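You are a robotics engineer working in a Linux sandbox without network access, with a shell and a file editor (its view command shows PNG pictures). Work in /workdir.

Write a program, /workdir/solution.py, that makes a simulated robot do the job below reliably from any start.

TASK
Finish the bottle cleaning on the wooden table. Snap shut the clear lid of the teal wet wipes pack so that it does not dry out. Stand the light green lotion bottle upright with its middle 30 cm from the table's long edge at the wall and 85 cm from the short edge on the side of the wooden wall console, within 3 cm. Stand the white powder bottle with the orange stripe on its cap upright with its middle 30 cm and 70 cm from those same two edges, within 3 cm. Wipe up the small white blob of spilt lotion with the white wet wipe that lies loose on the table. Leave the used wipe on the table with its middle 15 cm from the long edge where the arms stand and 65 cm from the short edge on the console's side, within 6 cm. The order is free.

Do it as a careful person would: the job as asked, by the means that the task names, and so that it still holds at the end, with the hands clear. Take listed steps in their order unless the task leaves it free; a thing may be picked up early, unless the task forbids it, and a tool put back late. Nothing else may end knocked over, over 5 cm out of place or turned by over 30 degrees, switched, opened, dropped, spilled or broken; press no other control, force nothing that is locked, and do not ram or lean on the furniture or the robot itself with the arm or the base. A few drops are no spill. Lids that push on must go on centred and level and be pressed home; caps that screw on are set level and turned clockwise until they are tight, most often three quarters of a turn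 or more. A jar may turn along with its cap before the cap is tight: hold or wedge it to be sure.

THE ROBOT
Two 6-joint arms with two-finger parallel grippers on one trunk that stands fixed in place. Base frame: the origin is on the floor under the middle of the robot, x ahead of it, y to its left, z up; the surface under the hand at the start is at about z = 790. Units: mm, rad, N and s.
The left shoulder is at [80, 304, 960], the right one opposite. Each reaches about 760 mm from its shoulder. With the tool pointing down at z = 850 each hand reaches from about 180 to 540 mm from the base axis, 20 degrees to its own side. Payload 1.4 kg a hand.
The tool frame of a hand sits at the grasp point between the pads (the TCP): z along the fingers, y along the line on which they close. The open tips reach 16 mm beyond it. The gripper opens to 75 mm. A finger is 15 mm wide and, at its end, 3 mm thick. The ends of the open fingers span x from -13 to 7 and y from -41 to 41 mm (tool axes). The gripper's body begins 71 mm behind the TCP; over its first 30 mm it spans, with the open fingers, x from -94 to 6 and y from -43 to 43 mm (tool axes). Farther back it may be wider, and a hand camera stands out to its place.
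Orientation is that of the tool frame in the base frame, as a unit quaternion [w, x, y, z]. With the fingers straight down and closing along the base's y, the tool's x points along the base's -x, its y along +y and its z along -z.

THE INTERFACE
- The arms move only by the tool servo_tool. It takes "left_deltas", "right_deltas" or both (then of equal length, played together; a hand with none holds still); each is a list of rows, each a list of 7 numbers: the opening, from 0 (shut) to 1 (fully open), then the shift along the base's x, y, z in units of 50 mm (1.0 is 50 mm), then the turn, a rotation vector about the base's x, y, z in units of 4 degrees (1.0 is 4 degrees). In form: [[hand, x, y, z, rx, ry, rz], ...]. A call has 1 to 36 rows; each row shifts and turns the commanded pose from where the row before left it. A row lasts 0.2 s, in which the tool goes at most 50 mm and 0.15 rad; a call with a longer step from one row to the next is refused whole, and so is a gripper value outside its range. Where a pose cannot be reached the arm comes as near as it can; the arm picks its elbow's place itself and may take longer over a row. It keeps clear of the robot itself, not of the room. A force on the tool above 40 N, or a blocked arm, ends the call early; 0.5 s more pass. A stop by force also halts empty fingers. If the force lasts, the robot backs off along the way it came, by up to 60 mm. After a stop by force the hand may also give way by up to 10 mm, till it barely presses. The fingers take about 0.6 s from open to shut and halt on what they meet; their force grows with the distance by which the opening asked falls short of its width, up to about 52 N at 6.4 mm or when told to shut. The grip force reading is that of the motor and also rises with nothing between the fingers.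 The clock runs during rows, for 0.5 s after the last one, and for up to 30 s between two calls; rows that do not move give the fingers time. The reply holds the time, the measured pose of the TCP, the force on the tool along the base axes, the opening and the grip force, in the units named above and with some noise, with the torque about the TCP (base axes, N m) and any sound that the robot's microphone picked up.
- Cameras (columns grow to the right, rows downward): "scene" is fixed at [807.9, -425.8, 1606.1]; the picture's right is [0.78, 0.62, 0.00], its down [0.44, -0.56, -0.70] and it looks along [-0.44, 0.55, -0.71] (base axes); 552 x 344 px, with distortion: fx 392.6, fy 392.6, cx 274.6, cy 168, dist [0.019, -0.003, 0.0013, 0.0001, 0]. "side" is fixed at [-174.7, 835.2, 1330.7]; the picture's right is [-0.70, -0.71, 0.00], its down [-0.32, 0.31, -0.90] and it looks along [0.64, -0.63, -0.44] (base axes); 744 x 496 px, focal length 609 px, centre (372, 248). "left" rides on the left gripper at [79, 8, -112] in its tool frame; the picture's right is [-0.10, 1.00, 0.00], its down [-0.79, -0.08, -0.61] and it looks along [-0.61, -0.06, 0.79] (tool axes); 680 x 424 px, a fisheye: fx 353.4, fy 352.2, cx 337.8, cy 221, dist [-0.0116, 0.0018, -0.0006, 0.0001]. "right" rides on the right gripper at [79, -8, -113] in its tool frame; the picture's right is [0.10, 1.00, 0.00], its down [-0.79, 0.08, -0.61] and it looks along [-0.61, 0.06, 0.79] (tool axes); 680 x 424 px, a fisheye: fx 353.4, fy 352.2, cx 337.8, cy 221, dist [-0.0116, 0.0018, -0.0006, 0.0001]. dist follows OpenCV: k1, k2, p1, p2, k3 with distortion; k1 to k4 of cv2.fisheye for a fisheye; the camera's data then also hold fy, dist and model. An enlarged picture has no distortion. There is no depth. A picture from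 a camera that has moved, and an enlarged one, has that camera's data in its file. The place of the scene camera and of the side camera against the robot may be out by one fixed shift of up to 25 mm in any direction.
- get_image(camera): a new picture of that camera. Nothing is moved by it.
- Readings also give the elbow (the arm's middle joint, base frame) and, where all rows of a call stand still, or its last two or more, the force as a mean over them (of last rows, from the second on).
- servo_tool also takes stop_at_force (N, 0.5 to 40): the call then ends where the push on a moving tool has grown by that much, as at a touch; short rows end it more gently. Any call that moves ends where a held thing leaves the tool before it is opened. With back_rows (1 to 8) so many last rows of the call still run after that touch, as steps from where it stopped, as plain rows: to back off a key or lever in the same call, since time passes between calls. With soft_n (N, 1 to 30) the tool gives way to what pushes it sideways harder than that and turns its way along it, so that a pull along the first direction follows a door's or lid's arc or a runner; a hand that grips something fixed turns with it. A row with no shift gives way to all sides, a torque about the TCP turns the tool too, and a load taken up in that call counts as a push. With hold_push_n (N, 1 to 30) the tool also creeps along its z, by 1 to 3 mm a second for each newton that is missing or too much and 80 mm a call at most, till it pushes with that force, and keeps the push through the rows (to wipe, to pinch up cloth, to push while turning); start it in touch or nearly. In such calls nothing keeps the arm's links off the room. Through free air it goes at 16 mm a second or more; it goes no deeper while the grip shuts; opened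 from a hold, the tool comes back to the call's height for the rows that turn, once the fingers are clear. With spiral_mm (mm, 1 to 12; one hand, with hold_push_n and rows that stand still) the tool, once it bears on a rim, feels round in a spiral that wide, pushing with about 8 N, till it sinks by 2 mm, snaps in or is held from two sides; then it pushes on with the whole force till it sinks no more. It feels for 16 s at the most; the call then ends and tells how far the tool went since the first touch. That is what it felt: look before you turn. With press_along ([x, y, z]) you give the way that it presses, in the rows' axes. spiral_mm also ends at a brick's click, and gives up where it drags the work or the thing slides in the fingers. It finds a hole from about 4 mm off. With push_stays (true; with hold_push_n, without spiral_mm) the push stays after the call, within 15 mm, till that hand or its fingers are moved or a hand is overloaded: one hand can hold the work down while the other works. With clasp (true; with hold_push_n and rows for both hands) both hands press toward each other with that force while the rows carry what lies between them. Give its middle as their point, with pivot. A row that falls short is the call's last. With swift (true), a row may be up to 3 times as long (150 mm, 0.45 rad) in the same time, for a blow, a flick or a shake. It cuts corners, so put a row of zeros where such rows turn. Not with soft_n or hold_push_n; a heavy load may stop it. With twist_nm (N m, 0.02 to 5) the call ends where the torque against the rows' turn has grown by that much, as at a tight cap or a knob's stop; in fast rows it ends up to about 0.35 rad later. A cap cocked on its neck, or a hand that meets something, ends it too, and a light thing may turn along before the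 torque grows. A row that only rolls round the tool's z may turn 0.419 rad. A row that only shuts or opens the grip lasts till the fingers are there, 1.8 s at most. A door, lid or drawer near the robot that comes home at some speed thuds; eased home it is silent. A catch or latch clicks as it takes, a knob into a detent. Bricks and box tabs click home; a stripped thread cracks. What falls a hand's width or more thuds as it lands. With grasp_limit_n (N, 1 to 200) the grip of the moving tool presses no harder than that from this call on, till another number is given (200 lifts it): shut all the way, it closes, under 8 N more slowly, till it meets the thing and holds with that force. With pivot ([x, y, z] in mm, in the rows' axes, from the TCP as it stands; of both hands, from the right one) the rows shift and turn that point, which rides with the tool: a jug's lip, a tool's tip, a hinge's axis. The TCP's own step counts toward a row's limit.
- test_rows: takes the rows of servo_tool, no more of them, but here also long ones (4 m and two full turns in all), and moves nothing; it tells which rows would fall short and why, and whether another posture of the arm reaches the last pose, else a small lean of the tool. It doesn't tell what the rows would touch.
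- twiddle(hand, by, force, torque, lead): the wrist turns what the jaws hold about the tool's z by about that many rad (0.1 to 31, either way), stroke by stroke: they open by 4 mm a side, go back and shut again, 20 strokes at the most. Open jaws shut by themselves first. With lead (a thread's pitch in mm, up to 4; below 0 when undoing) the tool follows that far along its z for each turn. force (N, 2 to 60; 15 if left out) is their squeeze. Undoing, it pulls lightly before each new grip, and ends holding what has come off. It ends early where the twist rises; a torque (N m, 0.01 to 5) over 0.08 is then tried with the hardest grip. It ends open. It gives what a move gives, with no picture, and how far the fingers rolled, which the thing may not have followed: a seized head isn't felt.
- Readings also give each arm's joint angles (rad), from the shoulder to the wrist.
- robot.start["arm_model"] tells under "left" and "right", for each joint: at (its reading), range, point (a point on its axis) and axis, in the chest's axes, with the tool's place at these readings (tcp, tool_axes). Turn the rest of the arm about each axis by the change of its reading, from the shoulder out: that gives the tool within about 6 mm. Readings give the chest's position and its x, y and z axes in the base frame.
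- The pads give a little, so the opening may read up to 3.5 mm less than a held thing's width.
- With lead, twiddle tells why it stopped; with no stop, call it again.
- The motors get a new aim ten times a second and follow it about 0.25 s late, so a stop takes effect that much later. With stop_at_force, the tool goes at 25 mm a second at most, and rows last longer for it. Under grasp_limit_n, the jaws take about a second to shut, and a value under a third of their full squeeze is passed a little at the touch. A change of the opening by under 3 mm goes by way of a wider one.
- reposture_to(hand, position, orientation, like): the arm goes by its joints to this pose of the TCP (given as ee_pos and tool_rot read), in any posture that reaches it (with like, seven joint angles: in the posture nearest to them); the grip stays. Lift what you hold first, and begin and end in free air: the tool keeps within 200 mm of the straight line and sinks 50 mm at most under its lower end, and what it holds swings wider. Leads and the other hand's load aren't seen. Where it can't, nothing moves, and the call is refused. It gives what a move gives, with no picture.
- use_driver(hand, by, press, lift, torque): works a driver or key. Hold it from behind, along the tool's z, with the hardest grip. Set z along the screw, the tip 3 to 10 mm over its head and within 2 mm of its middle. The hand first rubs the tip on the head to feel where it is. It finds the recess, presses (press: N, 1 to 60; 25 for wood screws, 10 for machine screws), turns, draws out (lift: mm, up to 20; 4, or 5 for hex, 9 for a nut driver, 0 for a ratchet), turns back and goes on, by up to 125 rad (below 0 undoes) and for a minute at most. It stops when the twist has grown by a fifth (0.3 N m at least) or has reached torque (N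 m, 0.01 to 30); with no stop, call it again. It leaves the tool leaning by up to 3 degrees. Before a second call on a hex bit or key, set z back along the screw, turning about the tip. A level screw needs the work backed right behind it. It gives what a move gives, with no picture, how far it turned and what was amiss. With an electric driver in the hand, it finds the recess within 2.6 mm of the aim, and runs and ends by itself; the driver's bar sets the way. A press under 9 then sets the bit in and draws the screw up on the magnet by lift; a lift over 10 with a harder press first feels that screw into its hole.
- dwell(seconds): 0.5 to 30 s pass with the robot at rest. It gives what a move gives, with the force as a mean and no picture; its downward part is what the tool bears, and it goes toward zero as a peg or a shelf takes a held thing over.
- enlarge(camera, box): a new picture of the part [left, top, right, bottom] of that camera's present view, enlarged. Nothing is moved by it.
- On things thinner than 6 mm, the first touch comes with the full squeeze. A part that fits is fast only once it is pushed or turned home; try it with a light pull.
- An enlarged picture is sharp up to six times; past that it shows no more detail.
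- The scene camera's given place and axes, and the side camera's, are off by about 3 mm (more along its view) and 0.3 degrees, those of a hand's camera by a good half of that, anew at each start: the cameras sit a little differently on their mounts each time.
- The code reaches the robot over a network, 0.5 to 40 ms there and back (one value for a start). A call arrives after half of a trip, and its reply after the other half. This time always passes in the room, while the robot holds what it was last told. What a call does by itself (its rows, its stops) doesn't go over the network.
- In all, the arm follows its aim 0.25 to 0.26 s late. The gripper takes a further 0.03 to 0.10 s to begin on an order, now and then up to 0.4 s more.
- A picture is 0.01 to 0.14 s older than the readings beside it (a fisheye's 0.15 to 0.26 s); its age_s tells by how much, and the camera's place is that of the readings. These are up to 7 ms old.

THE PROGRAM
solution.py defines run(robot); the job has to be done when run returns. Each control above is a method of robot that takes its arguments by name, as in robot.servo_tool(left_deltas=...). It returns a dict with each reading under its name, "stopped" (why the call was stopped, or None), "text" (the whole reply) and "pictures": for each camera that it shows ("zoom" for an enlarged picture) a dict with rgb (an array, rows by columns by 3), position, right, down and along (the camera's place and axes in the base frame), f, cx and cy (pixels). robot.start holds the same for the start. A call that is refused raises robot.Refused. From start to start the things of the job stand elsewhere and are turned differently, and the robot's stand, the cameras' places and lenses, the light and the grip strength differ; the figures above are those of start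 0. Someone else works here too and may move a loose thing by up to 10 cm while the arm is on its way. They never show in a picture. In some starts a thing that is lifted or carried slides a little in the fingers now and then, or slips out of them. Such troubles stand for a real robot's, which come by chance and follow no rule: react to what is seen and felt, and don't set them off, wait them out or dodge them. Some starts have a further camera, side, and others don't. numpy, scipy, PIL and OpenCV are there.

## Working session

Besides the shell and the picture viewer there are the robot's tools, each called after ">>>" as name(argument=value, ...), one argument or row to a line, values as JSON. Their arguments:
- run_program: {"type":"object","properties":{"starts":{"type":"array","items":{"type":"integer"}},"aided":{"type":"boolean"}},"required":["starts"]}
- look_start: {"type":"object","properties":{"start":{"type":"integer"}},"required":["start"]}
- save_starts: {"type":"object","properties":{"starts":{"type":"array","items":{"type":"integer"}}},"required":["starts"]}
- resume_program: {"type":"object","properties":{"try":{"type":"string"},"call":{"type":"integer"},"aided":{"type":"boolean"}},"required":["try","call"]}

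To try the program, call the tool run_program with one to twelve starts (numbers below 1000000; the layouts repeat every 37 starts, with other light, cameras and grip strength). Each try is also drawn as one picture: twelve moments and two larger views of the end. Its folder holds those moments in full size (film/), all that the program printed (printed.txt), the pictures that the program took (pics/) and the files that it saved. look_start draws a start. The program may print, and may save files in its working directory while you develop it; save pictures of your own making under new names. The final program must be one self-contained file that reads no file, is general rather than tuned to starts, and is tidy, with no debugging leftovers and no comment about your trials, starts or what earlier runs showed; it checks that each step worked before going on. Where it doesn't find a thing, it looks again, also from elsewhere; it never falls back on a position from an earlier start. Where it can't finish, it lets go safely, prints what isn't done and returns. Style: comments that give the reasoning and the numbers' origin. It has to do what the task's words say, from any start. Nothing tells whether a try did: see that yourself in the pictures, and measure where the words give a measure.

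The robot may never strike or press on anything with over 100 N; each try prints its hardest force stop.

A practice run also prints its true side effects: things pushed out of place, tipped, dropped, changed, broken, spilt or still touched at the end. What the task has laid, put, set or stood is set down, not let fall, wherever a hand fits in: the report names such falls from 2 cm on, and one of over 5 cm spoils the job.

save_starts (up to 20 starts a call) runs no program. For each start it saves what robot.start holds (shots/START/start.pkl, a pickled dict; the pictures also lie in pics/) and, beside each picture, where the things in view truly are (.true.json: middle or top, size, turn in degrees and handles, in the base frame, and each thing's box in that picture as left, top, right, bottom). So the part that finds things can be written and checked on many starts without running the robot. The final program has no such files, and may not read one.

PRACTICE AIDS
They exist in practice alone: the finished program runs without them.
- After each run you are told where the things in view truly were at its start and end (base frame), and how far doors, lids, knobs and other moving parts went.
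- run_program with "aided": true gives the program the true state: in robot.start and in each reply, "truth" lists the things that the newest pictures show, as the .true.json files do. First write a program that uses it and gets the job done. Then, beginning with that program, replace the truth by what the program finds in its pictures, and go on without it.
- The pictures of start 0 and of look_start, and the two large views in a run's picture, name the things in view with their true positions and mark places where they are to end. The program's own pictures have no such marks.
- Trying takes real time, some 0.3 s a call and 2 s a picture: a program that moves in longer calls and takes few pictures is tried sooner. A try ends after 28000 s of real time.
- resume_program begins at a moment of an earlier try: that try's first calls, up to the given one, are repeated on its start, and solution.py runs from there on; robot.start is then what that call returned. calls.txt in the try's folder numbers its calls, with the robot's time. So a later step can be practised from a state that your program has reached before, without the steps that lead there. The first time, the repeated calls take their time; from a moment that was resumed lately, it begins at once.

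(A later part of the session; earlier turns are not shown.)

```bash
cd /workdir && sed -n 1350,1675p solution.py
```

```text
# ---------------------------------------------------------------- the job

CARRY_LIFT = 25                      # enough to clear the table, and too little for a fall to do harm
LID_PATH = 52                        # the fingertips' distance from the hinge: 10 mm short of the lid's edge
WIPE_BALLS = [(x, 0, 28, 28) for x in (-40, 0, 35)]    # the pinched wipe hangs like a bow tie along tool x
PINCH_OPENING = 50 / OPEN_WIDTH      # gathers half of the wipe's width, and keeps both fingertips on it
MOST_RUBS = 12                       # bounds the work; a rub that hits takes up most of what is left
MOST_RISK = 9                        # 4 mm of free space, just more than the hands' error


class Job(Finder):
    """The steps of the job.  Each one returns at once if it is done or its thing is not found."""

    rubs = 0

    # ------------------------------------------------------------ the lid

    def lid_poses(self, heading, pitch):
        """Tool poses that shut the lid: the shut fingers go under it like a blade, and over in an arc.

        The blade leans toward the hinge, so that the lid's edge rides up on it, and rights itself
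        on the way, to press from above.
        """
        # Each step is across and up from the hinge, and the lean: down beside the open lid (it is
        # 72 mm long), the arc, a press near the catch, and up again.
        angles = np.arange(180, 20, -10) * DEG
        steps = [(-115, 70, 42), (-100, 0, 42),
                 *zip(LID_PATH * np.cos(angles), LID_PATH * np.sin(angles),
                      np.interp(angles, [25 * DEG, 120 * DEG], [10, 42])),
                 (LID_PATH, 12, 5), (LID_PATH, 5, 5), (LID_PATH, 70, 5)]
        across, up, lean = np.array(steps).T
        tips = self.pack.to_base(np.stack([0 * up, across, up], -1) + HINGE)
        tools = rot(lean[:, None] * DEG * self.pack.axes[:, 0])[:, None] @ aim(heading, pitch)
        return tips[:, None] - tools @ TIP, tools

    def shut_lid(self):
        """Swing the lid over and press it; the catch's click tells that it is shut."""
        for _ in range(4):
            if self.pack.shut or self.pack.lost:
                return
            headings = np.concatenate([np.arange(-45, 46, 15), np.arange(135, 226, 15)]) * DEG
            offset, pitch = grid(headings, np.arange(25, 86, 5) * DEG).T
            tcps, tools = self.lid_poses(self.pack.yaw + offset, pitch)
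            # Fingers that are steep and square to the hinge are the stiffest.
            risks = [self.risks(hand, tcps, tools, width=0, touched=self.pack.blocks)
                     + np.sin(offset) ** 2 + 0.3 * np.cos(pitch) for hand in self.hands]
            side, best = np.unravel_index(np.argmin(risks), np.shape(risks))
            if not np.isfinite(risks[side][best]):
                raise Trouble("no hand can get at the lid")
            hand = self.hands[side]
            if not self.approach(self.pack, hand, hand.arm.inverse(tcps[0, best], tools[0, best]), 0):
                continue
            tcps, tools = self.lid_poses(self.pack.yaw + offset[best, None], pitch[best, None])
            path = hand.arm.inverse(tcps[:, 0], tools[:, 0])
            hand.go(path[1:2], 100)
            hand.settle()
            clicks = self.rig.clicks
            hand.go(path[2:-2], 60)
            hand.settle()
            hand.go(path[-2:-1], 30)
            for push in (3, 7, 12):          # the catch takes at about 5 N
                hand.hold(4, effort=-UP * push)
                if self.rig.clicks > clicks:
                    break
            hand.go(path[-1:], 60, effort=0 * UP)
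            self.pack.shut = self.rig.clicks > clicks
            if self.pack.shut:
                self.pack.lid = 0
            self.find(self.pack, hand)
        if not self.pack.shut:
            raise Trouble("the lid does not catch")

    # ------------------------------------------------------------ the bottles

    def stand_risks(self, hand, bottle, spot, heading, pitch, skew):
        """Risk of gripping or leaving a bottle on a spot, and the better way in or out of that grip."""
        tcp, tool = bottle.grip_pose(spot, heading, pitch, skew)
        # From behind or from above, far enough for the fingertips to be clear of the bottle.
        ways = np.stack(np.broadcast_arrays(-90 * tool[..., 2], 115 * UP))
        tcps = tcp + np.stack([0 * ways + CARRY_LIFT * UP, 0 * ways, ways / 2, ways])
        risks = self.risks(hand, tcps, tool, bottle) + [[0], [0.2]]
        return risks.min(0), ways[risks.argmin(0), np.arange(len(tcp))]

    def moves(self, bottle, hand):
        """Moves that bring a bottle to its goal, or to a stopover from where another grip can.

        Each is (risk, bottle, hand, grip's pitch, skew, start, way in, end, way out), with start
        and end as x, y and the fingers' heading.  The goals lie so far out that only nearly level
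        fingers pointing away from the arm reach them, and the grip fixes the pitch.
        """
        pitches = np.arange(10, 171, 5) * DEG
        skew, pitch = grid(np.arange(0, 360, 10) * DEG, pitches).T
        pick, ways_in = self.stand_risks(hand, bottle, bottle.spot, bottle.yaw + skew, pitch, skew)
        pick += bottle.grip_risk(pitch, skew)
        ranked = [k for k in np.argsort(pick)[:150] if pick[k] < MOST_RISK]
        for k in ranked:
            headings = hand.bearing(bottle.goal) + np.arange(-40, 41, 10) * DEG
            place, ways_out = self.stand_risks(hand, bottle, bottle.goal, headings, pitch[k], skew[k])
            j = place.argmin()
            yield (pick[k] + place[j], bottle, hand, pitch[k], skew[k], [*bottle.spot, bottle.yaw + skew[k]],
                   ways_in[k], [*bottle.goal, headings[j]], ways_out[j])
        # Stopovers: distance and bearing from the arm's base, and the fingers' heading against that.
        stops = grid(np.arange(450, 680, 55), np.arange(-40, 41, 10) * DEG, np.arange(-180, 180, 20) * DEG)
        spots = hand.arm.base[:2] + stops[:, :1] * np.stack([np.cos(stops[:, 1]), np.sin(stops[:, 1])], -1)
        apart = np.min([norm(spots - other.goal) for other in self.bottles], 0) > 120
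        spots, bearings, headings = spots[apart], stops[apart, 1], stops[apart, 1] + stops[apart, 2]
        for k in ranked[:12:3]:
            place, ways_out = self.stand_risks(hand, bottle, spots, headings, pitch[k], skew[k])
            again = bearings + wrap(headings - skew[k] - bearings, np.pi)
            place += self.stand_risks(hand, bottle, spots, again, 20 * DEG, 0)[0] + norm(spots - bottle.spot) / 1000
            j = place.argmin()
            yield (pick[k] + place[j] + 2, bottle, hand, pitch[k], skew[k], [*bottle.spot, bottle.yaw + skew[k]],
                   ways_in[k], [*spots[j], headings[j]], ways_out[j])

    def carry_path(self, bottle, hand, pitch, skew, start, end):
        """Legs of postures that carry a bottle upright and low around the other things, or None."""
        def postures(states):
            tcp, tool = bottle.grip_pose(states[..., :2], states[..., 2], pitch, skew)
            return hand.arm.inverse(tcp + CARRY_LIFT * UP, tool)

        obstacles, load = self.obstacles(hand, bottle), bottle.balls(pitch, skew)
        start, end = np.array(start), np.array(end)
        start[2], end[2] = wrap(start[2]), wrap(end[2])
        corners = route(start, end, lambda states: clearance(hand.arm, postures(states), obstacles, 50, load),
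                        np.array([1, 1, 170]), 20)
        return corners and [postures(np.linspace(a, b, 40)) for a, b in zip(corners, corners[1:])]

    def stand_bottles(self):
        """Make the safest of all moves, look where the bottle ended, and so on until both are in place."""
        for _ in range(10):
            left = [bottle for bottle in self.bottles if not bottle.placed and not bottle.lost]
            if not left:
                return
            moves = [move for bottle in left for hand in self.hands for move in self.moves(bottle, hand)]
            for total, bottle, hand, pitch, skew, start, way_in, end, way_out in sorted(moves, key=lambda m: m[0])[:25]:
                tcp, tool = bottle.grip_pose(start[:2], start[2], pitch, skew)
                ready = hand.arm.inverse(tcp + way_in, tool)
                legs = total < 2 * MOST_RISK + 2 and self.carry_path(bottle, hand, pitch, skew, start, end)
                if legs and self.way(hand, ready):
                    break
            else:
                raise Trouble("no grip brings the %s to its place" % left[0].name)
            if not self.approach(bottle, hand, ready, 1):
                continue
            hand.go(hand.line(tcp), 60)
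            hand.settle()
            try:
                hand.hold(8, opening=0)
                if hand.width > 28:          # the bottles are 38 mm thick or more
                    self.carry(bottle, hand, legs)
            except Trouble as trouble:       # such as a slip: the bottle is put down on the spot
                print(trouble)
                way_out = None
            self.set_down(bottle, hand, pitch, skew, way_out)
            self.find(bottle, hand)

    def carry(self, bottle, hand, legs):
        hand.go(hand.line(hand.arm.forward(hand.target)[0] + CARRY_LIFT * UP), 50, effort=UP * bottle.weight)
        for leg in legs:
            hand.go(leg[1:], 100)
        hand.settle()

    def set_down(self, bottle, hand, pitch, skew, way_out):
        """Lower the bottle where the hand is, let the table take its weight, open and leave."""
        tcp, tool = hand.arm.forward(hand.target)[:2]
        heading = np.arctan2(-tool[0, 1], tool[1, 1])
        grip = bottle.grip_pose([0, 0], heading, pitch, skew)[0]
        tcp[2] = grip[2]
        bottle.put(*(tcp - grip)[:2], heading - skew)
        with suppress(Trouble):              # a stop on the way down means that it stands
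            hand.go(hand.line(tcp), 30)
            hand.hold(4, effort=-UP)
        hand.hold(8, opening=1)
        if way_out is None or hand.arm.slack(hand.line(tcp + way_out)).min() < 0:
            self.back_out(hand)
        else:
            hand.go(hand.line(tcp + way_out), 60, effort=0 * UP)

    # ------------------------------------------------------------ the wipe

    def tip_poses(self, hand, place, headings, steps):
        """The least risky tool attitude for fingertip steps (along the heading, up) about a place.

        Returns its risk and the postures.
        """
        heading, pitch = grid(headings, np.arange(45, 86, 5) * DEG).T
        tools, (along, up) = aim(heading, pitch), np.array(steps, float).T[..., None, None]
        tcps = [*place[:2], TABLE_Z] + along * turn(2, heading)[..., 0] + up * UP - tools @ TIP
        touched = [self.top, *self.wipe.blocks, *self.spill.blocks]
        risks = (self.risks(hand, tcps, tools, touched=touched) + np.cos(pitch)
                 + np.sin(heading - np.mean(headings)) ** 2)
        best = risks.argmin()
        return risks[best], hand.arm.inverse(tcps[:, best], tools[best])

    def pinch_poses(self, hand):
        """The fingers close across the wipe's width, which gathers it into a long bow tie."""
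        bearing = hand.bearing(self.wipe.spot)
        heading = bearing + wrap(self.wipe.yaw - bearing, np.pi)
        return self.tip_poses(hand, self.wipe.spot, heading + np.arange(-60, 61, 15) * DEG, [(0, 110), (0, 35), (0, 2)])

    def rub_poses(self, hand, spot, side):
        """Come down with one wing on the spot, then rub the wipe's whole length over it three times.

        Crosswise strokes only plough the lotion ahead; lengthwise it stays under the cloth.
        """
        steps = [(30, 70), (30, 4), *[(along, 4) for along in (0, -32, 0, 32) * 3]]
        return self.tip_poses(hand, spot, hand.bearing(spot) + np.arange(-45, 46, 15) * DEG,
                              np.array(steps) * [side, 1])

    def lay_poses(self, hand, spot):
        steps = [(0, 70), (0, 120), (0, 6)]              # carried, left behind, laid down
        return self.tip_poses(hand, spot, hand.bearing(spot) + np.arange(-60, 61, 15) * DEG, steps)

    def holds_wipe(self, hand):
        """A pinched wipe shows pale just before the fingertips."""
        tcp, tool = hand.pose()
        view = self.rig.true_view(hand, hand.q, self.rig.snap(hand))
        return (view.sees(tcp + grid([12, 18, 24], [-4, 0, 4], [18]) @ tool.T) @ PALE).mean() > 0.4

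    def pinch(self, hand, path):
        hand.go(path[1:2], 120)
        hand.settle()
        hand.go(path[2:], 40)
        hand.hold(3, effort=-UP * 5)         # the fingertips must bear on the cloth to gather it
        hand.load, self.wipe.blocks, self.wipe.lost = WIPE_BALLS, [], True
        hand.hold(7, opening=0)

    def bring_wipe(self, hand, posture):
        """Lift the wipe and take it to a posture; false if it is not in the fingers there."""
        tcp, tool = hand.arm.forward(hand.target)[:2]
        self.wipe.spot = (tcp + hand.arm.forward(posture)[0])[:2] / 2      # where to look, should it fall
        hand.go(hand.line(tcp + UP * max(0, TABLE_Z + 70 - (tcp + tool @ TIP)[2])), 60, effort=0 * UP)
        self.travel(hand, posture)
        return self.holds_wipe(hand)

    def rub_spill(self, hand):
        """Rub until the spill is gone, and end over the wipe's place; ends early if the wipe is lost."""
        rest = self.lay_poses(hand, self.wipe.goal)[1][0]
        while not self.spill.gone and self.rubs < MOST_RUBS:
            danger, path = self.rub_poses(hand, self.spill.spot, (1, -1)[self.rubs % 2])     # each wing in turn
            if danger > MOST_RISK:
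                print("the hand cannot get at the spilt lotion")
                break
            if not self.bring_wipe(hand, path[0]):
                return
            hand.settle()
            hand.go(path[1:2], 50, effort=-UP * 4)       # enough to keep the cloth on the table
            hand.go(path[2:], 55)
            self.rubs += 1
            if not self.bring_wipe(hand, rest):          # there it is out of the cameras' way
                return
            self.inspect_spill(hand)
        self.bring_wipe(hand, rest)

    def lay_wipe(self, hand):
        """Let go of the wipe where the hand is, at the table if the fingers may still hold it, and rise."""
        tcp, tool = hand.arm.forward(hand.target)[:2]
        tip = tcp + tool @ TIP
        if hand.width > 0.8 or self.holds_wipe(hand):    # the pinched cloth keeps the fingers 2 mm apart
            self.wipe.spot = tip[:2]
            with suppress(Trouble):          # a stop on the way down means that it is there
                hand.go(hand.line(tcp + UP * (TABLE_Z + 6 - tip[2])), 60, effort=0 * UP)
        hand.load = []
        hand.hold(6, opening=0.7)
        hand.go(hand.line(tcp + UP * (TABLE_Z + 120 - tip[2])), 80, effort=0 * UP)

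    def wipe_up(self):
        for _ in range(5):
            if self.wipe.lost or self.spill.lost or (self.wipe.placed and (self.spill.gone or self.rubs == MOST_RUBS)):
                return
            # One hand does it all: the pinch, the rubbing and the laying down.
            hand = min(self.hands, key=lambda hand: self.pinch_poses(hand)[0] + self.lay_poses(hand, self.wipe.goal)[0]
                       + self.rub_poses(hand, self.spill.spot, 1)[0])
            danger, path = self.pinch_poses(hand)
            if danger > MOST_RISK:
                raise Trouble("no hand can get at the wipe")
            if not self.approach(self.wipe, hand, path[0], PINCH_OPENING):
                continue
            try:
                self.pinch(hand, path)
                self.rub_spill(hand)
            except Trouble as trouble:
                print(trouble)
            finally:
                self.lay_wipe(hand)
            self.find(self.wipe, hand)

    # ------------------------------------------------------------ the whole

    def review(self):
        """Take the hands clear, and see that nobody has moved what was finished."""
        self.park()
        views = [self.without_arms(self.rig.scene())]
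        for thing in (*self.bottles, self.wipe):
            if thing.placed and thing.gone_from(views):
                thing.lose()

    def left_to_do(self):
        parts = {"the lid of the wipes pack is not shut": self.pack.shut,
                 **{"the %s is not in its place" % thing.name: thing.placed for thing in (*self.bottles, self.wipe)},
                 "the spilt lotion is not wiped up": self.spill.gone}
        return [words for words, done in parts.items() if not done]

    def attempt(self, step):
        """Do a step; if it fails, say why and get the hands free, so that the other steps can go on."""
        try:
            step()
        except (Trouble, self.rig.robot.Refused, cv2.error, np.linalg.LinAlgError) as trouble:
            print(trouble)
            for hand in self.hands:
                with suppress(Trouble):
                    if not self.way(hand, PARK):
                        self.back_out(hand)


def run(robot):
    job = Job(robot)
    job.attempt(job.rise)
    for _ in range(3):                       # each further round starts from a fresh look and does what is left
        # The bottles go before the wipe, because they may stand where it is to be left.
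        for step in (job.survey, job.shut_lid, job.stand_bottles, job.wipe_up, job.review):
            job.attempt(step)
        if not job.left_to_do():
            print("Done.")
            return
    print("Not done: " + "; ".join(job.left_to_do()))
```

```bash
cd /workdir && python3 - <<'E'
import random
done=[646522,775135,25405,777950,453019,497531,607681,277607,942387,55387,270062,371100]
L={s%37 for s in done}; print(sorted(L))
random.seed(77)
rest=[l for l in range(37) if l not in L]; random.shuffle(rest)
out=[37*random.randrange(2000,27000)+l for l in rest]
print(out[:12], rest[:12]); print(out[12:], rest[12:])
E
```

```text
[21, 22, 23, 25, 27, 28, 29, 30, 33, 34, 35, 36]
[463760, 216196, 179683, 742017, 389665, 721409, 643394, 322508, 347516, 306414, 161135, 172138] [2, 5, 11, 19, 18, 20, 1, 16, 12, 17, 0, 14]
[316622, 919333, 753093, 604584, 795783, 927864, 727170, 166503, 195053, 931630, 970812, 331086, 974995] [13, 31, 32, 4, 24, 15, 9, 3, 26, 7, 6, 10, 8]
```

>>> run_program(
  starts=[463760,216196,179683,742017,389665,721409,643394,322508,347516,306414,161135,172138],
  aided=false,
)

```text
start 463760: the program ran to its end; ended at 578 s after 290 calls; force stops 0; side effects: none; picture: runs/028_start463760/film.png
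truly, at the start (base frame, mm): wipes lid middle [439.0, -471.0, 845.0], turned to 163.2 degrees (shut 0.0, open 172.0); lotion bottle middle [271.0, 176.0, 877.0], turned -90.0 degrees; wooden table top [600.0, 150.0, 790.0], turned -90.0 degrees; powder bottle middle [482.0, 248.0, 863.0], turned -90.0 degrees; wet wipe middle [324.0, -166.0, 794.0], its own corners [[263.0, -141.0, 793.0], [383.0, -154.0, 790.0], [388.0, -114.0, 790.0], [278.0, -125.0, 790.0]], 49% lying open; flip lid middle [271.0, 176.0, 969.0], turned to -0.0 degrees (shut 0.0, open 150.0); bottle cap middle [482.0, 248.0, 940.0], turned -90.0 degrees; wet wipes pack middle [447.0, -408.0, 812.0], turned -7.0 degrees
truly, at the end (base frame, mm): wipes lid middle [447.0, -407.0, 837.0], turned to -0.0 degrees (shut 0.0, open 172.0); lotion bottle middle [697.0, 248.0, 877.0], turned -19.0 degrees; wooden table top [600.0, 150.0, 790.0], turned -90.0 degrees; powder bottle middle [696.0, 99.0, 863.0], turned -23.0 degrees; wet wipe middle [356.0, 56.0, 799.0], its own corners [[340.0, 51.0, 792.0], [390.0, 74.0, 790.0], [376.0, 80.0, 796.0], [312.0, 57.0, 790.0]], 22% lying open; wet wipes pack middle [447.0, -408.0, 812.0], turned -7.0 degrees
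truly, parts that move: wipes lid turns from 0 (shut) to 172 (open) degrees: 163.2 at the start, -0 to 163.2 on the way, -0 at the end; flip lid turns from 0 (shut) to 150 (open) degrees: -0 at the start, -0 to -0 on the way, -0 at the end
the right arm stopped (stopped in row 6 (right hand): the held thing left the tool; the commanded pose is now the measured one)
Done.

start 216196: the program ran to its end; ended at 426 s after 227 calls; force stops 0; side effects: none; picture: runs/028_start216196/film.png
truly, at the start (base frame, mm): wipes lid middle [439.0, -271.0, 845.0], turned to 163.2 degrees (shut 0.0, open 172.0); lotion bottle middle [357.0, 494.0, 877.0], turned -90.0 degrees; wooden table top [600.0, 350.0, 790.0], turned -90.0 degrees; powder bottle middle [438.0, 473.0, 863.0], turned -90.0 degrees; wet wipe middle [324.0, 34.0, 794.0], its own corners [[263.0, 59.0, 793.0], [383.0, 46.0, 790.0], [388.0, 86.0, 790.0], [278.0, 75.0, 790.0]], 49% lying open; wet wipes pack middle [447.0, -208.0, 812.0], turned -7.0 degrees; flip lid middle [357.0, 494.0, 969.0], turned to -0.0 degrees (shut 0.0, open 150.0); bottle cap middle [438.0, 473.0, 940.0], turned -90.0 degrees
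truly, at the end (base frame, mm): wipes lid middle [447.0, -207.0, 837.0], turned to -0.0 degrees (shut 0.0, open 172.0); lotion bottle middle [696.0, 452.0, 877.0], turned -143.0 degrees; wooden table top [600.0, 350.0, 790.0], turned -90.0 degrees; powder bottle middle [699.0, 301.0, 863.0], turned -163.0 degrees; wet wipe middle [343.0, 259.0, 796.0], its own corners [[307.0, 299.0, 790.0], [366.0, 237.0, 799.0], [388.0, 256.0, 790.0], [314.0, 289.0, 790.0]], 27% lying open; wet wipes pack middle [447.0, -208.0, 812.0], turned -7.0 degrees; flip lid middle [696.0, 452.0, 969.0], turned to -0.0 degrees (shut 0.0, open 150.0)
truly, parts that move: wipes lid turns from 0 (shut) to 172 (open) degrees: 163.2 at the start, -0 to 163.2 on the way, -0 at the end; flip lid turns from 0 (shut) to 150 (open) degrees: -0 at the start, -0 to -0 on the way, -0 at the end
Done.

start 179683: the program ran to its end; ended at 425 s after 218 calls; force stops 0; side effects: none; picture: runs/028_start179683/film.png
truly, at the start (base frame, mm): wipes lid middle [489.0, -421.0, 845.0], turned to 163.2 degrees (shut 0.0, open 172.0); lotion bottle middle [311.0, 469.0, 877.0], turned -90.0 degrees; wooden table top [650.0, 200.0, 790.0], turned -90.0 degrees; powder bottle middle [434.0, 311.0, 863.0], turned -90.0 degrees; wet wipe middle [374.0, -116.0, 794.0], its own corners [[313.0, -91.0, 793.0], [433.0, -104.0, 790.0], [438.0, -64.0, 790.0], [328.0, -75.0, 790.0]], 49% lying open; bottle cap middle [434.0, 311.0, 940.0], turned -90.0 degrees; wet wipes pack middle [497.0, -358.0, 812.0], turned -7.0 degrees; flip lid middle [311.0, 469.0, 969.0], turned to -0.0 degrees (shut 0.0, open 150.0)
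truly, at the end (base frame, mm): wipes lid middle [497.0, -357.0, 837.0], turned to -0.0 degrees (shut 0.0, open 172.0); lotion bottle middle [746.0, 297.0, 877.0], turned -157.0 degrees; wooden table top [650.0, 200.0, 790.0], turned -90.0 degrees; powder bottle middle [745.0, 145.0, 863.0], turned -179.0 degrees; wet wipe middle [399.0, 93.0, 795.0], its own corners [[355.0, 76.0, 790.0], [418.0, 125.0, 790.0], [403.0, 142.0, 790.0], [360.0, 94.0, 790.0]], 32% lying open; wet wipes pack middle [497.0, -358.0, 812.0], turned -7.0 degrees
truly, parts that move: wipes lid turns from 0 (shut) to 172 (open) degrees: 163.2 at the start, -0 to 163.2 on the way, -0 at the end; flip lid turns from 0 (shut) to 150 (open) degrees: -0 at the start, -0 to -0 on the way, -0 at the end
Done.

start 742017: the program ran to its end; ended at 457 s after 233 calls; force stops 0; side effects: none; picture: runs/028_start742017/film.png
truly, at the start (base frame, mm): wipes lid middle [439.0, -471.0, 845.0], turned to 163.2 degrees (shut 0.0, open 172.0); lotion bottle middle [344.0, 422.0, 877.0], turned -90.0 degrees; wooden table top [600.0, 150.0, 790.0], turned -90.0 degrees; powder bottle middle [462.0, 360.0, 863.0], turned -90.0 degrees; wet wipe middle [324.0, -166.0, 794.0], its own corners [[263.0, -141.0, 793.0], [383.0, -154.0, 790.0], [388.0, -114.0, 790.0], [278.0, -125.0, 790.0]], 49% lying open; wet wipes pack middle [447.0, -408.0, 812.0], turned -7.0 degrees; flip lid middle [344.0, 422.0, 969.0], turned to -0.0 degrees (shut 0.0, open 150.0); bottle cap middle [462.0, 360.0, 940.0], turned -90.0 degrees
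truly, at the end (base frame, mm): wipes lid middle [447.0, -407.0, 837.0], turned to -0.0 degrees (shut 0.0, open 172.0); lotion bottle middle [697.0, 247.0, 877.0], turned -171.0 degrees; wooden table top [600.0, 150.0, 790.0], turned -90.0 degrees; powder bottle middle [695.0, 100.0, 863.0], turned 178.0 degrees; wet wipe middle [353.0, 48.0, 796.0], its own corners [[318.0, 44.0, 790.0], [374.0, 85.0, 793.0], [358.0, 98.0, 790.0], [323.0, 52.0, 790.0]], 24% lying open; wet wipes pack middle [447.0, -408.0, 812.0], turned -7.0 degrees
truly, parts that move: wipes lid turns from 0 (shut) to 172 (open) degrees: 163.2 at the start, -0 to 163.2 on the way, -0 at the end; flip lid turns from 0 (shut) to 150 (open) degrees: -0 at the start, -0 to -0 on the way, -0 at the end
Done.

start 389665: the program ran to its end; ended at 409 s after 228 calls; force stops 0; side effects: none; picture: runs/028_start389665/film.png
truly, at the start (base frame, mm): wipes lid middle [489.0, -321.0, 845.0], turned to 163.2 degrees (shut 0.0, open 172.0); lotion bottle middle [308.0, 455.0, 877.0], turned -90.0 degrees; wooden table top [650.0, 300.0, 790.0], turned -90.0 degrees; powder bottle middle [567.0, 465.0, 863.0], turned -90.0 degrees; wet wipe middle [374.0, -16.0, 794.0], its own corners [[313.0, 9.0, 793.0], [433.0, -4.0, 790.0], [438.0, 36.0, 790.0], [328.0, 25.0, 790.0]], 49% lying open; flip lid middle [308.0, 455.0, 969.0], turned to -0.0 degrees (shut 0.0, open 150.0); wet wipes pack middle [497.0, -258.0, 812.0], turned -7.0 degrees; bottle cap middle [567.0, 465.0, 940.0], turned -90.0 degrees
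truly, at the end (base frame, mm): wipes lid middle [497.0, -257.0, 837.0], turned to -0.0 degrees (shut 0.0, open 172.0); lotion bottle middle [745.0, 401.0, 877.0], turned -180.0 degrees; wooden table top [650.0, 300.0, 790.0], turned -90.0 degrees; powder bottle middle [744.0, 253.0, 863.0], turned -177.0 degrees; wet wipe middle [395.0, 186.0, 797.0], its own corners [[376.0, 221.0, 790.0], [416.0, 193.0, 790.0], [438.0, 204.0, 790.0], [374.0, 215.0, 791.0]], 25% lying open; wet wipes pack middle [497.0, -258.0, 812.0], turned -7.0 degrees
truly, parts that move: wipes lid turns from 0 (shut) to 172 (open) degrees: 163.2 at the start, -0 to 163.2 on the way, -0 at the end; flip lid turns from 0 (shut) to 150 (open) degrees: -0 at the start, -0 to -0 on the way, -0 at the end
Done.

start 721409: the program ran to its end; ended at 392 s after 216 calls; force stops 0; side effects: none; picture: runs/028_start721409/film.png
truly, at the start (base frame, mm): wipes lid middle [439.0, -471.0, 845.0], turned to 163.2 degrees (shut 0.0, open 172.0); lotion bottle middle [374.0, 73.0, 877.0], turned -90.0 degrees; wooden table top [600.0, 150.0, 790.0], turned -90.0 degrees; powder bottle middle [511.0, 172.0, 863.0], turned -90.0 degrees; wet wipe middle [324.0, -166.0, 794.0], its own corners [[263.0, -141.0, 793.0], [383.0, -154.0, 790.0], [388.0, -114.0, 790.0], [278.0, -125.0, 790.0]], 49% lying open; flip lid middle [374.0, 73.0, 969.0], turned to -0.0 degrees (shut 0.0, open 150.0); bottle cap middle [511.0, 172.0, 940.0], turned -90.0 degrees; wet wipes pack middle [447.0, -408.0, 812.0], turned -7.0 degrees
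truly, at the end (base frame, mm): wipes lid middle [447.0, -407.0, 837.0], turned to -0.0 degrees (shut 0.0, open 172.0); lotion bottle middle [699.0, 249.0, 877.0], turned -35.0 degrees; wooden table top [600.0, 150.0, 790.0], turned -90.0 degrees; powder bottle middle [697.0, 101.0, 863.0], turned -14.0 degrees; wet wipe middle [357.0, 51.0, 798.0], its own corners [[313.0, 55.0, 792.0], [373.0, 87.0, 790.0], [362.0, 98.0, 790.0], [322.0, 62.0, 793.0]], 25% lying open; wet wipes pack middle [447.0, -408.0, 812.0], turned -7.0 degrees
truly, parts that move: wipes lid turns from 0 (shut) to 172 (open) degrees: 163.2 at the start, -0 to 163.2 on the way, -0 at the end; flip lid turns from 0 (shut) to 150 (open) degrees: -0 at the start, -0 to -0 on the way, -0 at the end
Done.

start 643394: the program ran to its end; ended at 419 s after 235 calls; force stops 0; side effects: none; picture: runs/028_start643394/film.png
truly, at the start (base frame, mm): wipes lid middle [489.0, -471.0, 845.0], turned to 163.2 degrees (shut 0.0, open 172.0); lotion bottle middle [577.0, 136.0, 877.0], turned -90.0 degrees; wooden table top [650.0, 150.0, 790.0], turned -90.0 degrees; powder bottle middle [660.0, 77.0, 863.0], turned -90.0 degrees; wet wipe middle [374.0, -166.0, 794.0], its own corners [[313.0, -141.0, 793.0], [433.0, -154.0, 790.0], [438.0, -114.0, 790.0], [328.0, -125.0, 790.0]], 49% lying open; flip lid middle [577.0, 136.0, 969.0], turned to -0.0 degrees (shut 0.0, open 150.0); wet wipes pack middle [497.0, -408.0, 812.0], turned -7.0 degrees; bottle cap middle [660.0, 77.0, 940.0], turned -90.0 degrees
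truly, at the end (base frame, mm): wipes lid middle [497.0, -407.0, 837.0], turned to -0.0 degrees (shut 0.0, open 172.0); lotion bottle middle [750.0, 250.0, 877.0], turned -9.0 degrees; wooden table top [650.0, 150.0, 790.0], turned -90.0 degrees; powder bottle middle [743.0, 101.0, 863.0], turned -21.0 degrees; wet wipe middle [405.0, 44.0, 796.0], its own corners [[356.0, 44.0, 790.0], [433.0, 72.0, 790.0], [425.0, 77.0, 790.0], [359.0, 44.0, 790.0]], 31% lying open; wet wipes pack middle [497.0, -408.0, 812.0], turned -7.0 degrees
truly, parts that move: wipes lid turns from 0 (shut) to 172 (open) degrees: 163.2 at the start, -0 to 163.2 on the way, -0 at the end; flip lid turns from 0 (shut) to 150 (open) degrees: -0 at the start, -0 to -0 on the way, -0 at the end
Done.

start 322508: the program ran to its end; ended at 394 s after 211 calls; force stops 0; side effects: none; picture: runs/028_start322508/film.png
truly, at the start (base frame, mm): wipes lid middle [439.0, -421.0, 845.0], turned to 163.2 degrees (shut 0.0, open 172.0); lotion bottle middle [418.0, 278.0, 877.0], turned -90.0 degrees; wooden table top [600.0, 200.0, 790.0], turned -90.0 degrees; powder bottle middle [547.0, 206.0, 863.0], turned -90.0 degrees; wet wipe middle [324.0, -116.0, 794.0], its own corners [[263.0, -91.0, 793.0], [383.0, -104.0, 790.0], [388.0, -64.0, 790.0], [278.0, -75.0, 790.0]], 49% lying open; flip lid middle [418.0, 278.0, 969.0], turned to -0.0 degrees (shut 0.0, open 150.0); wet wipes pack middle [447.0, -358.0, 812.0], turned -7.0 degrees; bottle cap middle [547.0, 206.0, 940.0], turned -90.0 degrees
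truly, at the end (base frame, mm): wipes lid middle [447.0, -357.0, 837.0], turned to -0.0 degrees (shut 0.0, open 172.0); lotion bottle middle [702.0, 299.0, 877.0], turned -3.0 degrees; wooden table top [600.0, 200.0, 790.0], turned -90.0 degrees; powder bottle middle [700.0, 149.0, 863.0], turned -7.0 degrees; wet wipe middle [351.0, 100.0, 798.0], its own corners [[314.0, 83.0, 790.0], [374.0, 137.0, 790.0], [358.0, 153.0, 790.0], [322.0, 85.0, 790.0]], 24% lying open; wet wipes pack middle [447.0, -358.0, 812.0], turned -7.0 degrees
truly, parts that move: wipes lid turns from 0 (shut) to 172 (open) degrees: 163.2 at the start, -0 to 163.2 on the way, -0 at the end; flip lid turns from 0 (shut) to 150 (open) degrees: -0 at the start, -0 to -0 on the way, -0 at the end
Done.

start 347516: the program ran to its end; ended at 476 s after 248 calls; force stops 0; side effects: none; picture: runs/028_start347516/film.png
truly, at the start (base frame, mm): wipes lid middle [439.0, -471.0, 845.0], turned to 163.2 degrees (shut 0.0, open 172.0); lotion bottle middle [364.0, 239.0, 877.0], turned -90.0 degrees; wooden table top [600.0, 150.0, 790.0], turned -90.0 degrees; powder bottle middle [546.0, 333.0, 863.0], turned -90.0 degrees; wet wipe middle [324.0, -166.0, 794.0], its own corners [[263.0, -141.0, 793.0], [383.0, -154.0, 790.0], [388.0, -114.0, 790.0], [278.0, -125.0, 790.0]], 49% lying open; flip lid middle [364.0, 239.0, 969.0], turned to -0.0 degrees (shut 0.0, open 150.0); wet wipes pack middle [447.0, -408.0, 812.0], turned -7.0 degrees; bottle cap middle [546.0, 333.0, 940.0], turned -90.0 degrees
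truly, at the end (base frame, mm): wipes lid middle [447.0, -407.0, 837.0], turned to -0.0 degrees (shut 0.0, open 172.0); lotion bottle middle [702.0, 250.0, 877.0], turned -14.0 degrees; wooden table top [600.0, 150.0, 790.0], turned -90.0 degrees; powder bottle middle [697.0, 101.0, 863.0], turned 169.0 degrees; wet wipe middle [359.0, 43.0, 798.0], its own corners [[318.0, 52.0, 795.0], [367.0, 79.0, 790.0], [387.0, 91.0, 790.0], [317.0, 47.0, 790.0]], 25% lying open; wet wipes pack middle [447.0, -408.0, 812.0], turned -7.0 degrees
truly, parts that move: wipes lid turns from 0 (shut) to 172 (open) degrees: 163.2 at the start, -0 to 163.2 on the way, -0 at the end; flip lid turns from 0 (shut) to 150 (open) degrees: -0 at the start, -0 to -0 on the way, -0 at the end
Done.

start 306414: the program ran to its end; ended at 370 s after 199 calls; force stops 0; side effects: none; picture: runs/028_start306414/film.png
truly, at the start (base frame, mm): wipes lid middle [439.0, -471.0, 845.0], turned to 163.2 degrees (shut 0.0, open 172.0); lotion bottle middle [383.0, 408.0, 877.0], turned -90.0 degrees; wooden table top [600.0, 150.0, 790.0], turned -90.0 degrees; powder bottle middle [456.0, 312.0, 863.0], turned -90.0 degrees; wet wipe middle [324.0, -166.0, 794.0], its own corners [[263.0, -141.0, 793.0], [383.0, -154.0, 790.0], [388.0, -114.0, 790.0], [278.0, -125.0, 790.0]], 49% lying open; wet wipes pack middle [447.0, -408.0, 812.0], turned -7.0 degrees; bottle cap middle [456.0, 312.0, 940.0], turned -90.0 degrees; flip lid middle [383.0, 408.0, 969.0], turned to -0.0 degrees (shut 0.0, open 150.0)
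truly, at the end (base frame, mm): wipes lid middle [447.0, -407.0, 837.0], turned to -0.0 degrees (shut 0.0, open 172.0); lotion bottle middle [690.0, 250.0, 877.0], turned 160.0 degrees; wooden table top [600.0, 150.0, 790.0], turned -90.0 degrees; powder bottle middle [685.0, 107.0, 863.0], turned 159.0 degrees; wet wipe middle [351.0, 47.0, 798.0], its own corners [[320.0, 36.0, 790.0], [380.0, 92.0, 794.0], [391.0, 96.0, 790.0], [317.0, 43.0, 790.0]], 23% lying open; wet wipes pack middle [447.0, -408.0, 812.0], turned -7.0 degrees
truly, parts that move: wipes lid turns from 0 (shut) to 172 (open) degrees: 163.2 at the start, -0 to 163.2 on the way, -0 at the end; flip lid turns from 0 (shut) to 150 (open) degrees: -0 at the start, -0 to -0 on the way, -0 at the end
Done.

start 161135: the program ran to its end; ended at 390 s after 220 calls; force stops 0; side effects: none; picture: runs/028_start161135/film.png
truly, at the start (base frame, mm): wipes lid middle [439.0, -171.0, 845.0], turned to 163.2 degrees (shut 0.0, open 172.0); lotion bottle middle [281.0, 527.0, 877.0], turned -90.0 degrees; wooden table top [600.0, 450.0, 790.0], turned -90.0 degrees; powder bottle middle [407.0, 623.0, 863.0], turned -90.0 degrees; wet wipe middle [324.0, 134.0, 794.0], its own corners [[263.0, 159.0, 793.0], [383.0, 146.0, 790.0], [388.0, 186.0, 790.0], [278.0, 175.0, 790.0]], 49% lying open; flip lid middle [281.0, 527.0, 969.0], turned to -0.0 degrees (shut 0.0, open 150.0); wet wipes pack middle [447.0, -108.0, 812.0], turned -7.0 degrees; bottle cap middle [407.0, 623.0, 940.0], turned -90.0 degrees
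truly, at the end (base frame, mm): wipes lid middle [447.0, -107.0, 837.0], turned to -0.0 degrees (shut 0.0, open 172.0); lotion bottle middle [693.0, 549.0, 877.0], turned -157.0 degrees; wooden table top [600.0, 450.0, 790.0], turned -90.0 degrees; powder bottle middle [692.0, 403.0, 863.0], turned -160.0 degrees; wet wipe middle [349.0, 344.0, 797.0], its own corners [[316.0, 345.0, 794.0], [392.0, 357.0, 793.0], [385.0, 380.0, 790.0], [313.0, 364.0, 791.0]], 25% lying open; bottle cap middle [692.0, 403.0, 940.0], turned -160.0 degrees; flip lid middle [693.0, 549.0, 969.0], turned to -0.0 degrees (shut 0.0, open 150.0)
truly, parts that move: wipes lid turns from 0 (shut) to 172 (open) degrees: 163.2 at the start, -0 to 163.2 on the way, -0 at the end; flip lid turns from 0 (shut) to 150 (open) degrees: -0 at the start, -0 to -0 on the way, -0 at the end
Done.

start 172138: the program ran to its end; ended at 416 s after 218 calls; force stops 0; side effects: none; picture: runs/028_start172138/film.png
truly, at the start (base frame, mm): wipes lid middle [489.0, -321.0, 845.0], turned to 163.2 degrees (shut 0.0, open 172.0); lotion bottle middle [324.0, 402.0, 877.0], turned -90.0 degrees; wooden table top [650.0, 300.0, 790.0], turned -90.0 degrees; powder bottle middle [440.0, 460.0, 863.0], turned -90.0 degrees; wet wipe middle [374.0, -16.0, 794.0], its own corners [[313.0, 9.0, 793.0], [433.0, -4.0, 790.0], [438.0, 36.0, 790.0], [328.0, 25.0, 790.0]], 49% lying open; flip lid middle [324.0, 402.0, 969.0], turned to -0.0 degrees (shut 0.0, open 150.0); bottle cap middle [440.0, 460.0, 940.0], turned -90.0 degrees; wet wipes pack middle [497.0, -258.0, 812.0], turned -7.0 degrees
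truly, at the end (base frame, mm): wipes lid middle [497.0, -257.0, 837.0], turned to -0.0 degrees (shut 0.0, open 172.0); lotion bottle middle [744.0, 401.0, 877.0], turned -168.0 degrees; wooden table top [650.0, 300.0, 790.0], turned -90.0 degrees; powder bottle middle [747.0, 251.0, 863.0], turned 175.0 degrees; wet wipe middle [396.0, 198.0, 795.0], its own corners [[374.0, 232.0, 790.0], [438.0, 188.0, 790.0], [433.0, 222.0, 790.0], [383.0, 238.0, 790.0]], 33% lying open; wet wipes pack middle [497.0, -258.0, 812.0], turned -7.0 degrees
truly, parts that move: wipes lid turns from 0 (shut) to 172 (open) degrees: 163.2 at the start, -0 to 163.2 on the way, -0 at the end; flip lid turns from 0 (shut) to 150 (open) degrees: -0 at the start, -0 to -0 on the way, -0 at the end
Done.
```

```bash
cd /workdir; cat dev/c24.py; python3 dev/c24.py 028; ls runs/028_start463760; grep -n -i -B6 -A12 'left the tool' runs/028_start463760/calls.txt | cut -c1-220 | head -60
```

```text
import glob,sys,cv2,numpy as np
Z=[];S=[]
for r in sorted(glob.glob('/workdir/runs/%s_*'%sys.argv[1])):
    n=r.split('start')[1]
    z=cv2.imread(sorted(glob.glob(r+'/pics/*_zoom.png'))[-2]); k=500/max(z.shape[:2]); z=cv2.resize(z,None,fx=k*.76,fy=k*.76,interpolation=cv2.INTER_AREA)
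    c=np.zeros((380,380,3),np.uint8); c[:z.shape[0],:z.shape[1]]=z[:380,:380]; c=cv2.convertScaleAbs(c,alpha=1.3); cv2.putText(c,n,(4,16),0,.6,(0,255,255),1); Z.append(c)
    s=cv2.convertScaleAbs(cv2.imread(sorted(glob.glob(r+'/pics/*_scene.png'))[-1]),alpha=1.3); s=cv2.resize(s,(552,344)); cv2.putText(s,n,(4,16),0,.6,(0,255,255),1); S.append(s)
def m(L,k):
    L=L+[0*L[0]]*(-len(L)%k); return np.vstack([np.hstack(L[i:i+k]) for i in range(0,len(L),k)])
cv2.imwrite('dev/m0.png',m(Z,4)); cv2.imwrite('dev/m1.png',m(S,3))
calls.txt
film
film.png
pics
printed.txt
solution.py
```

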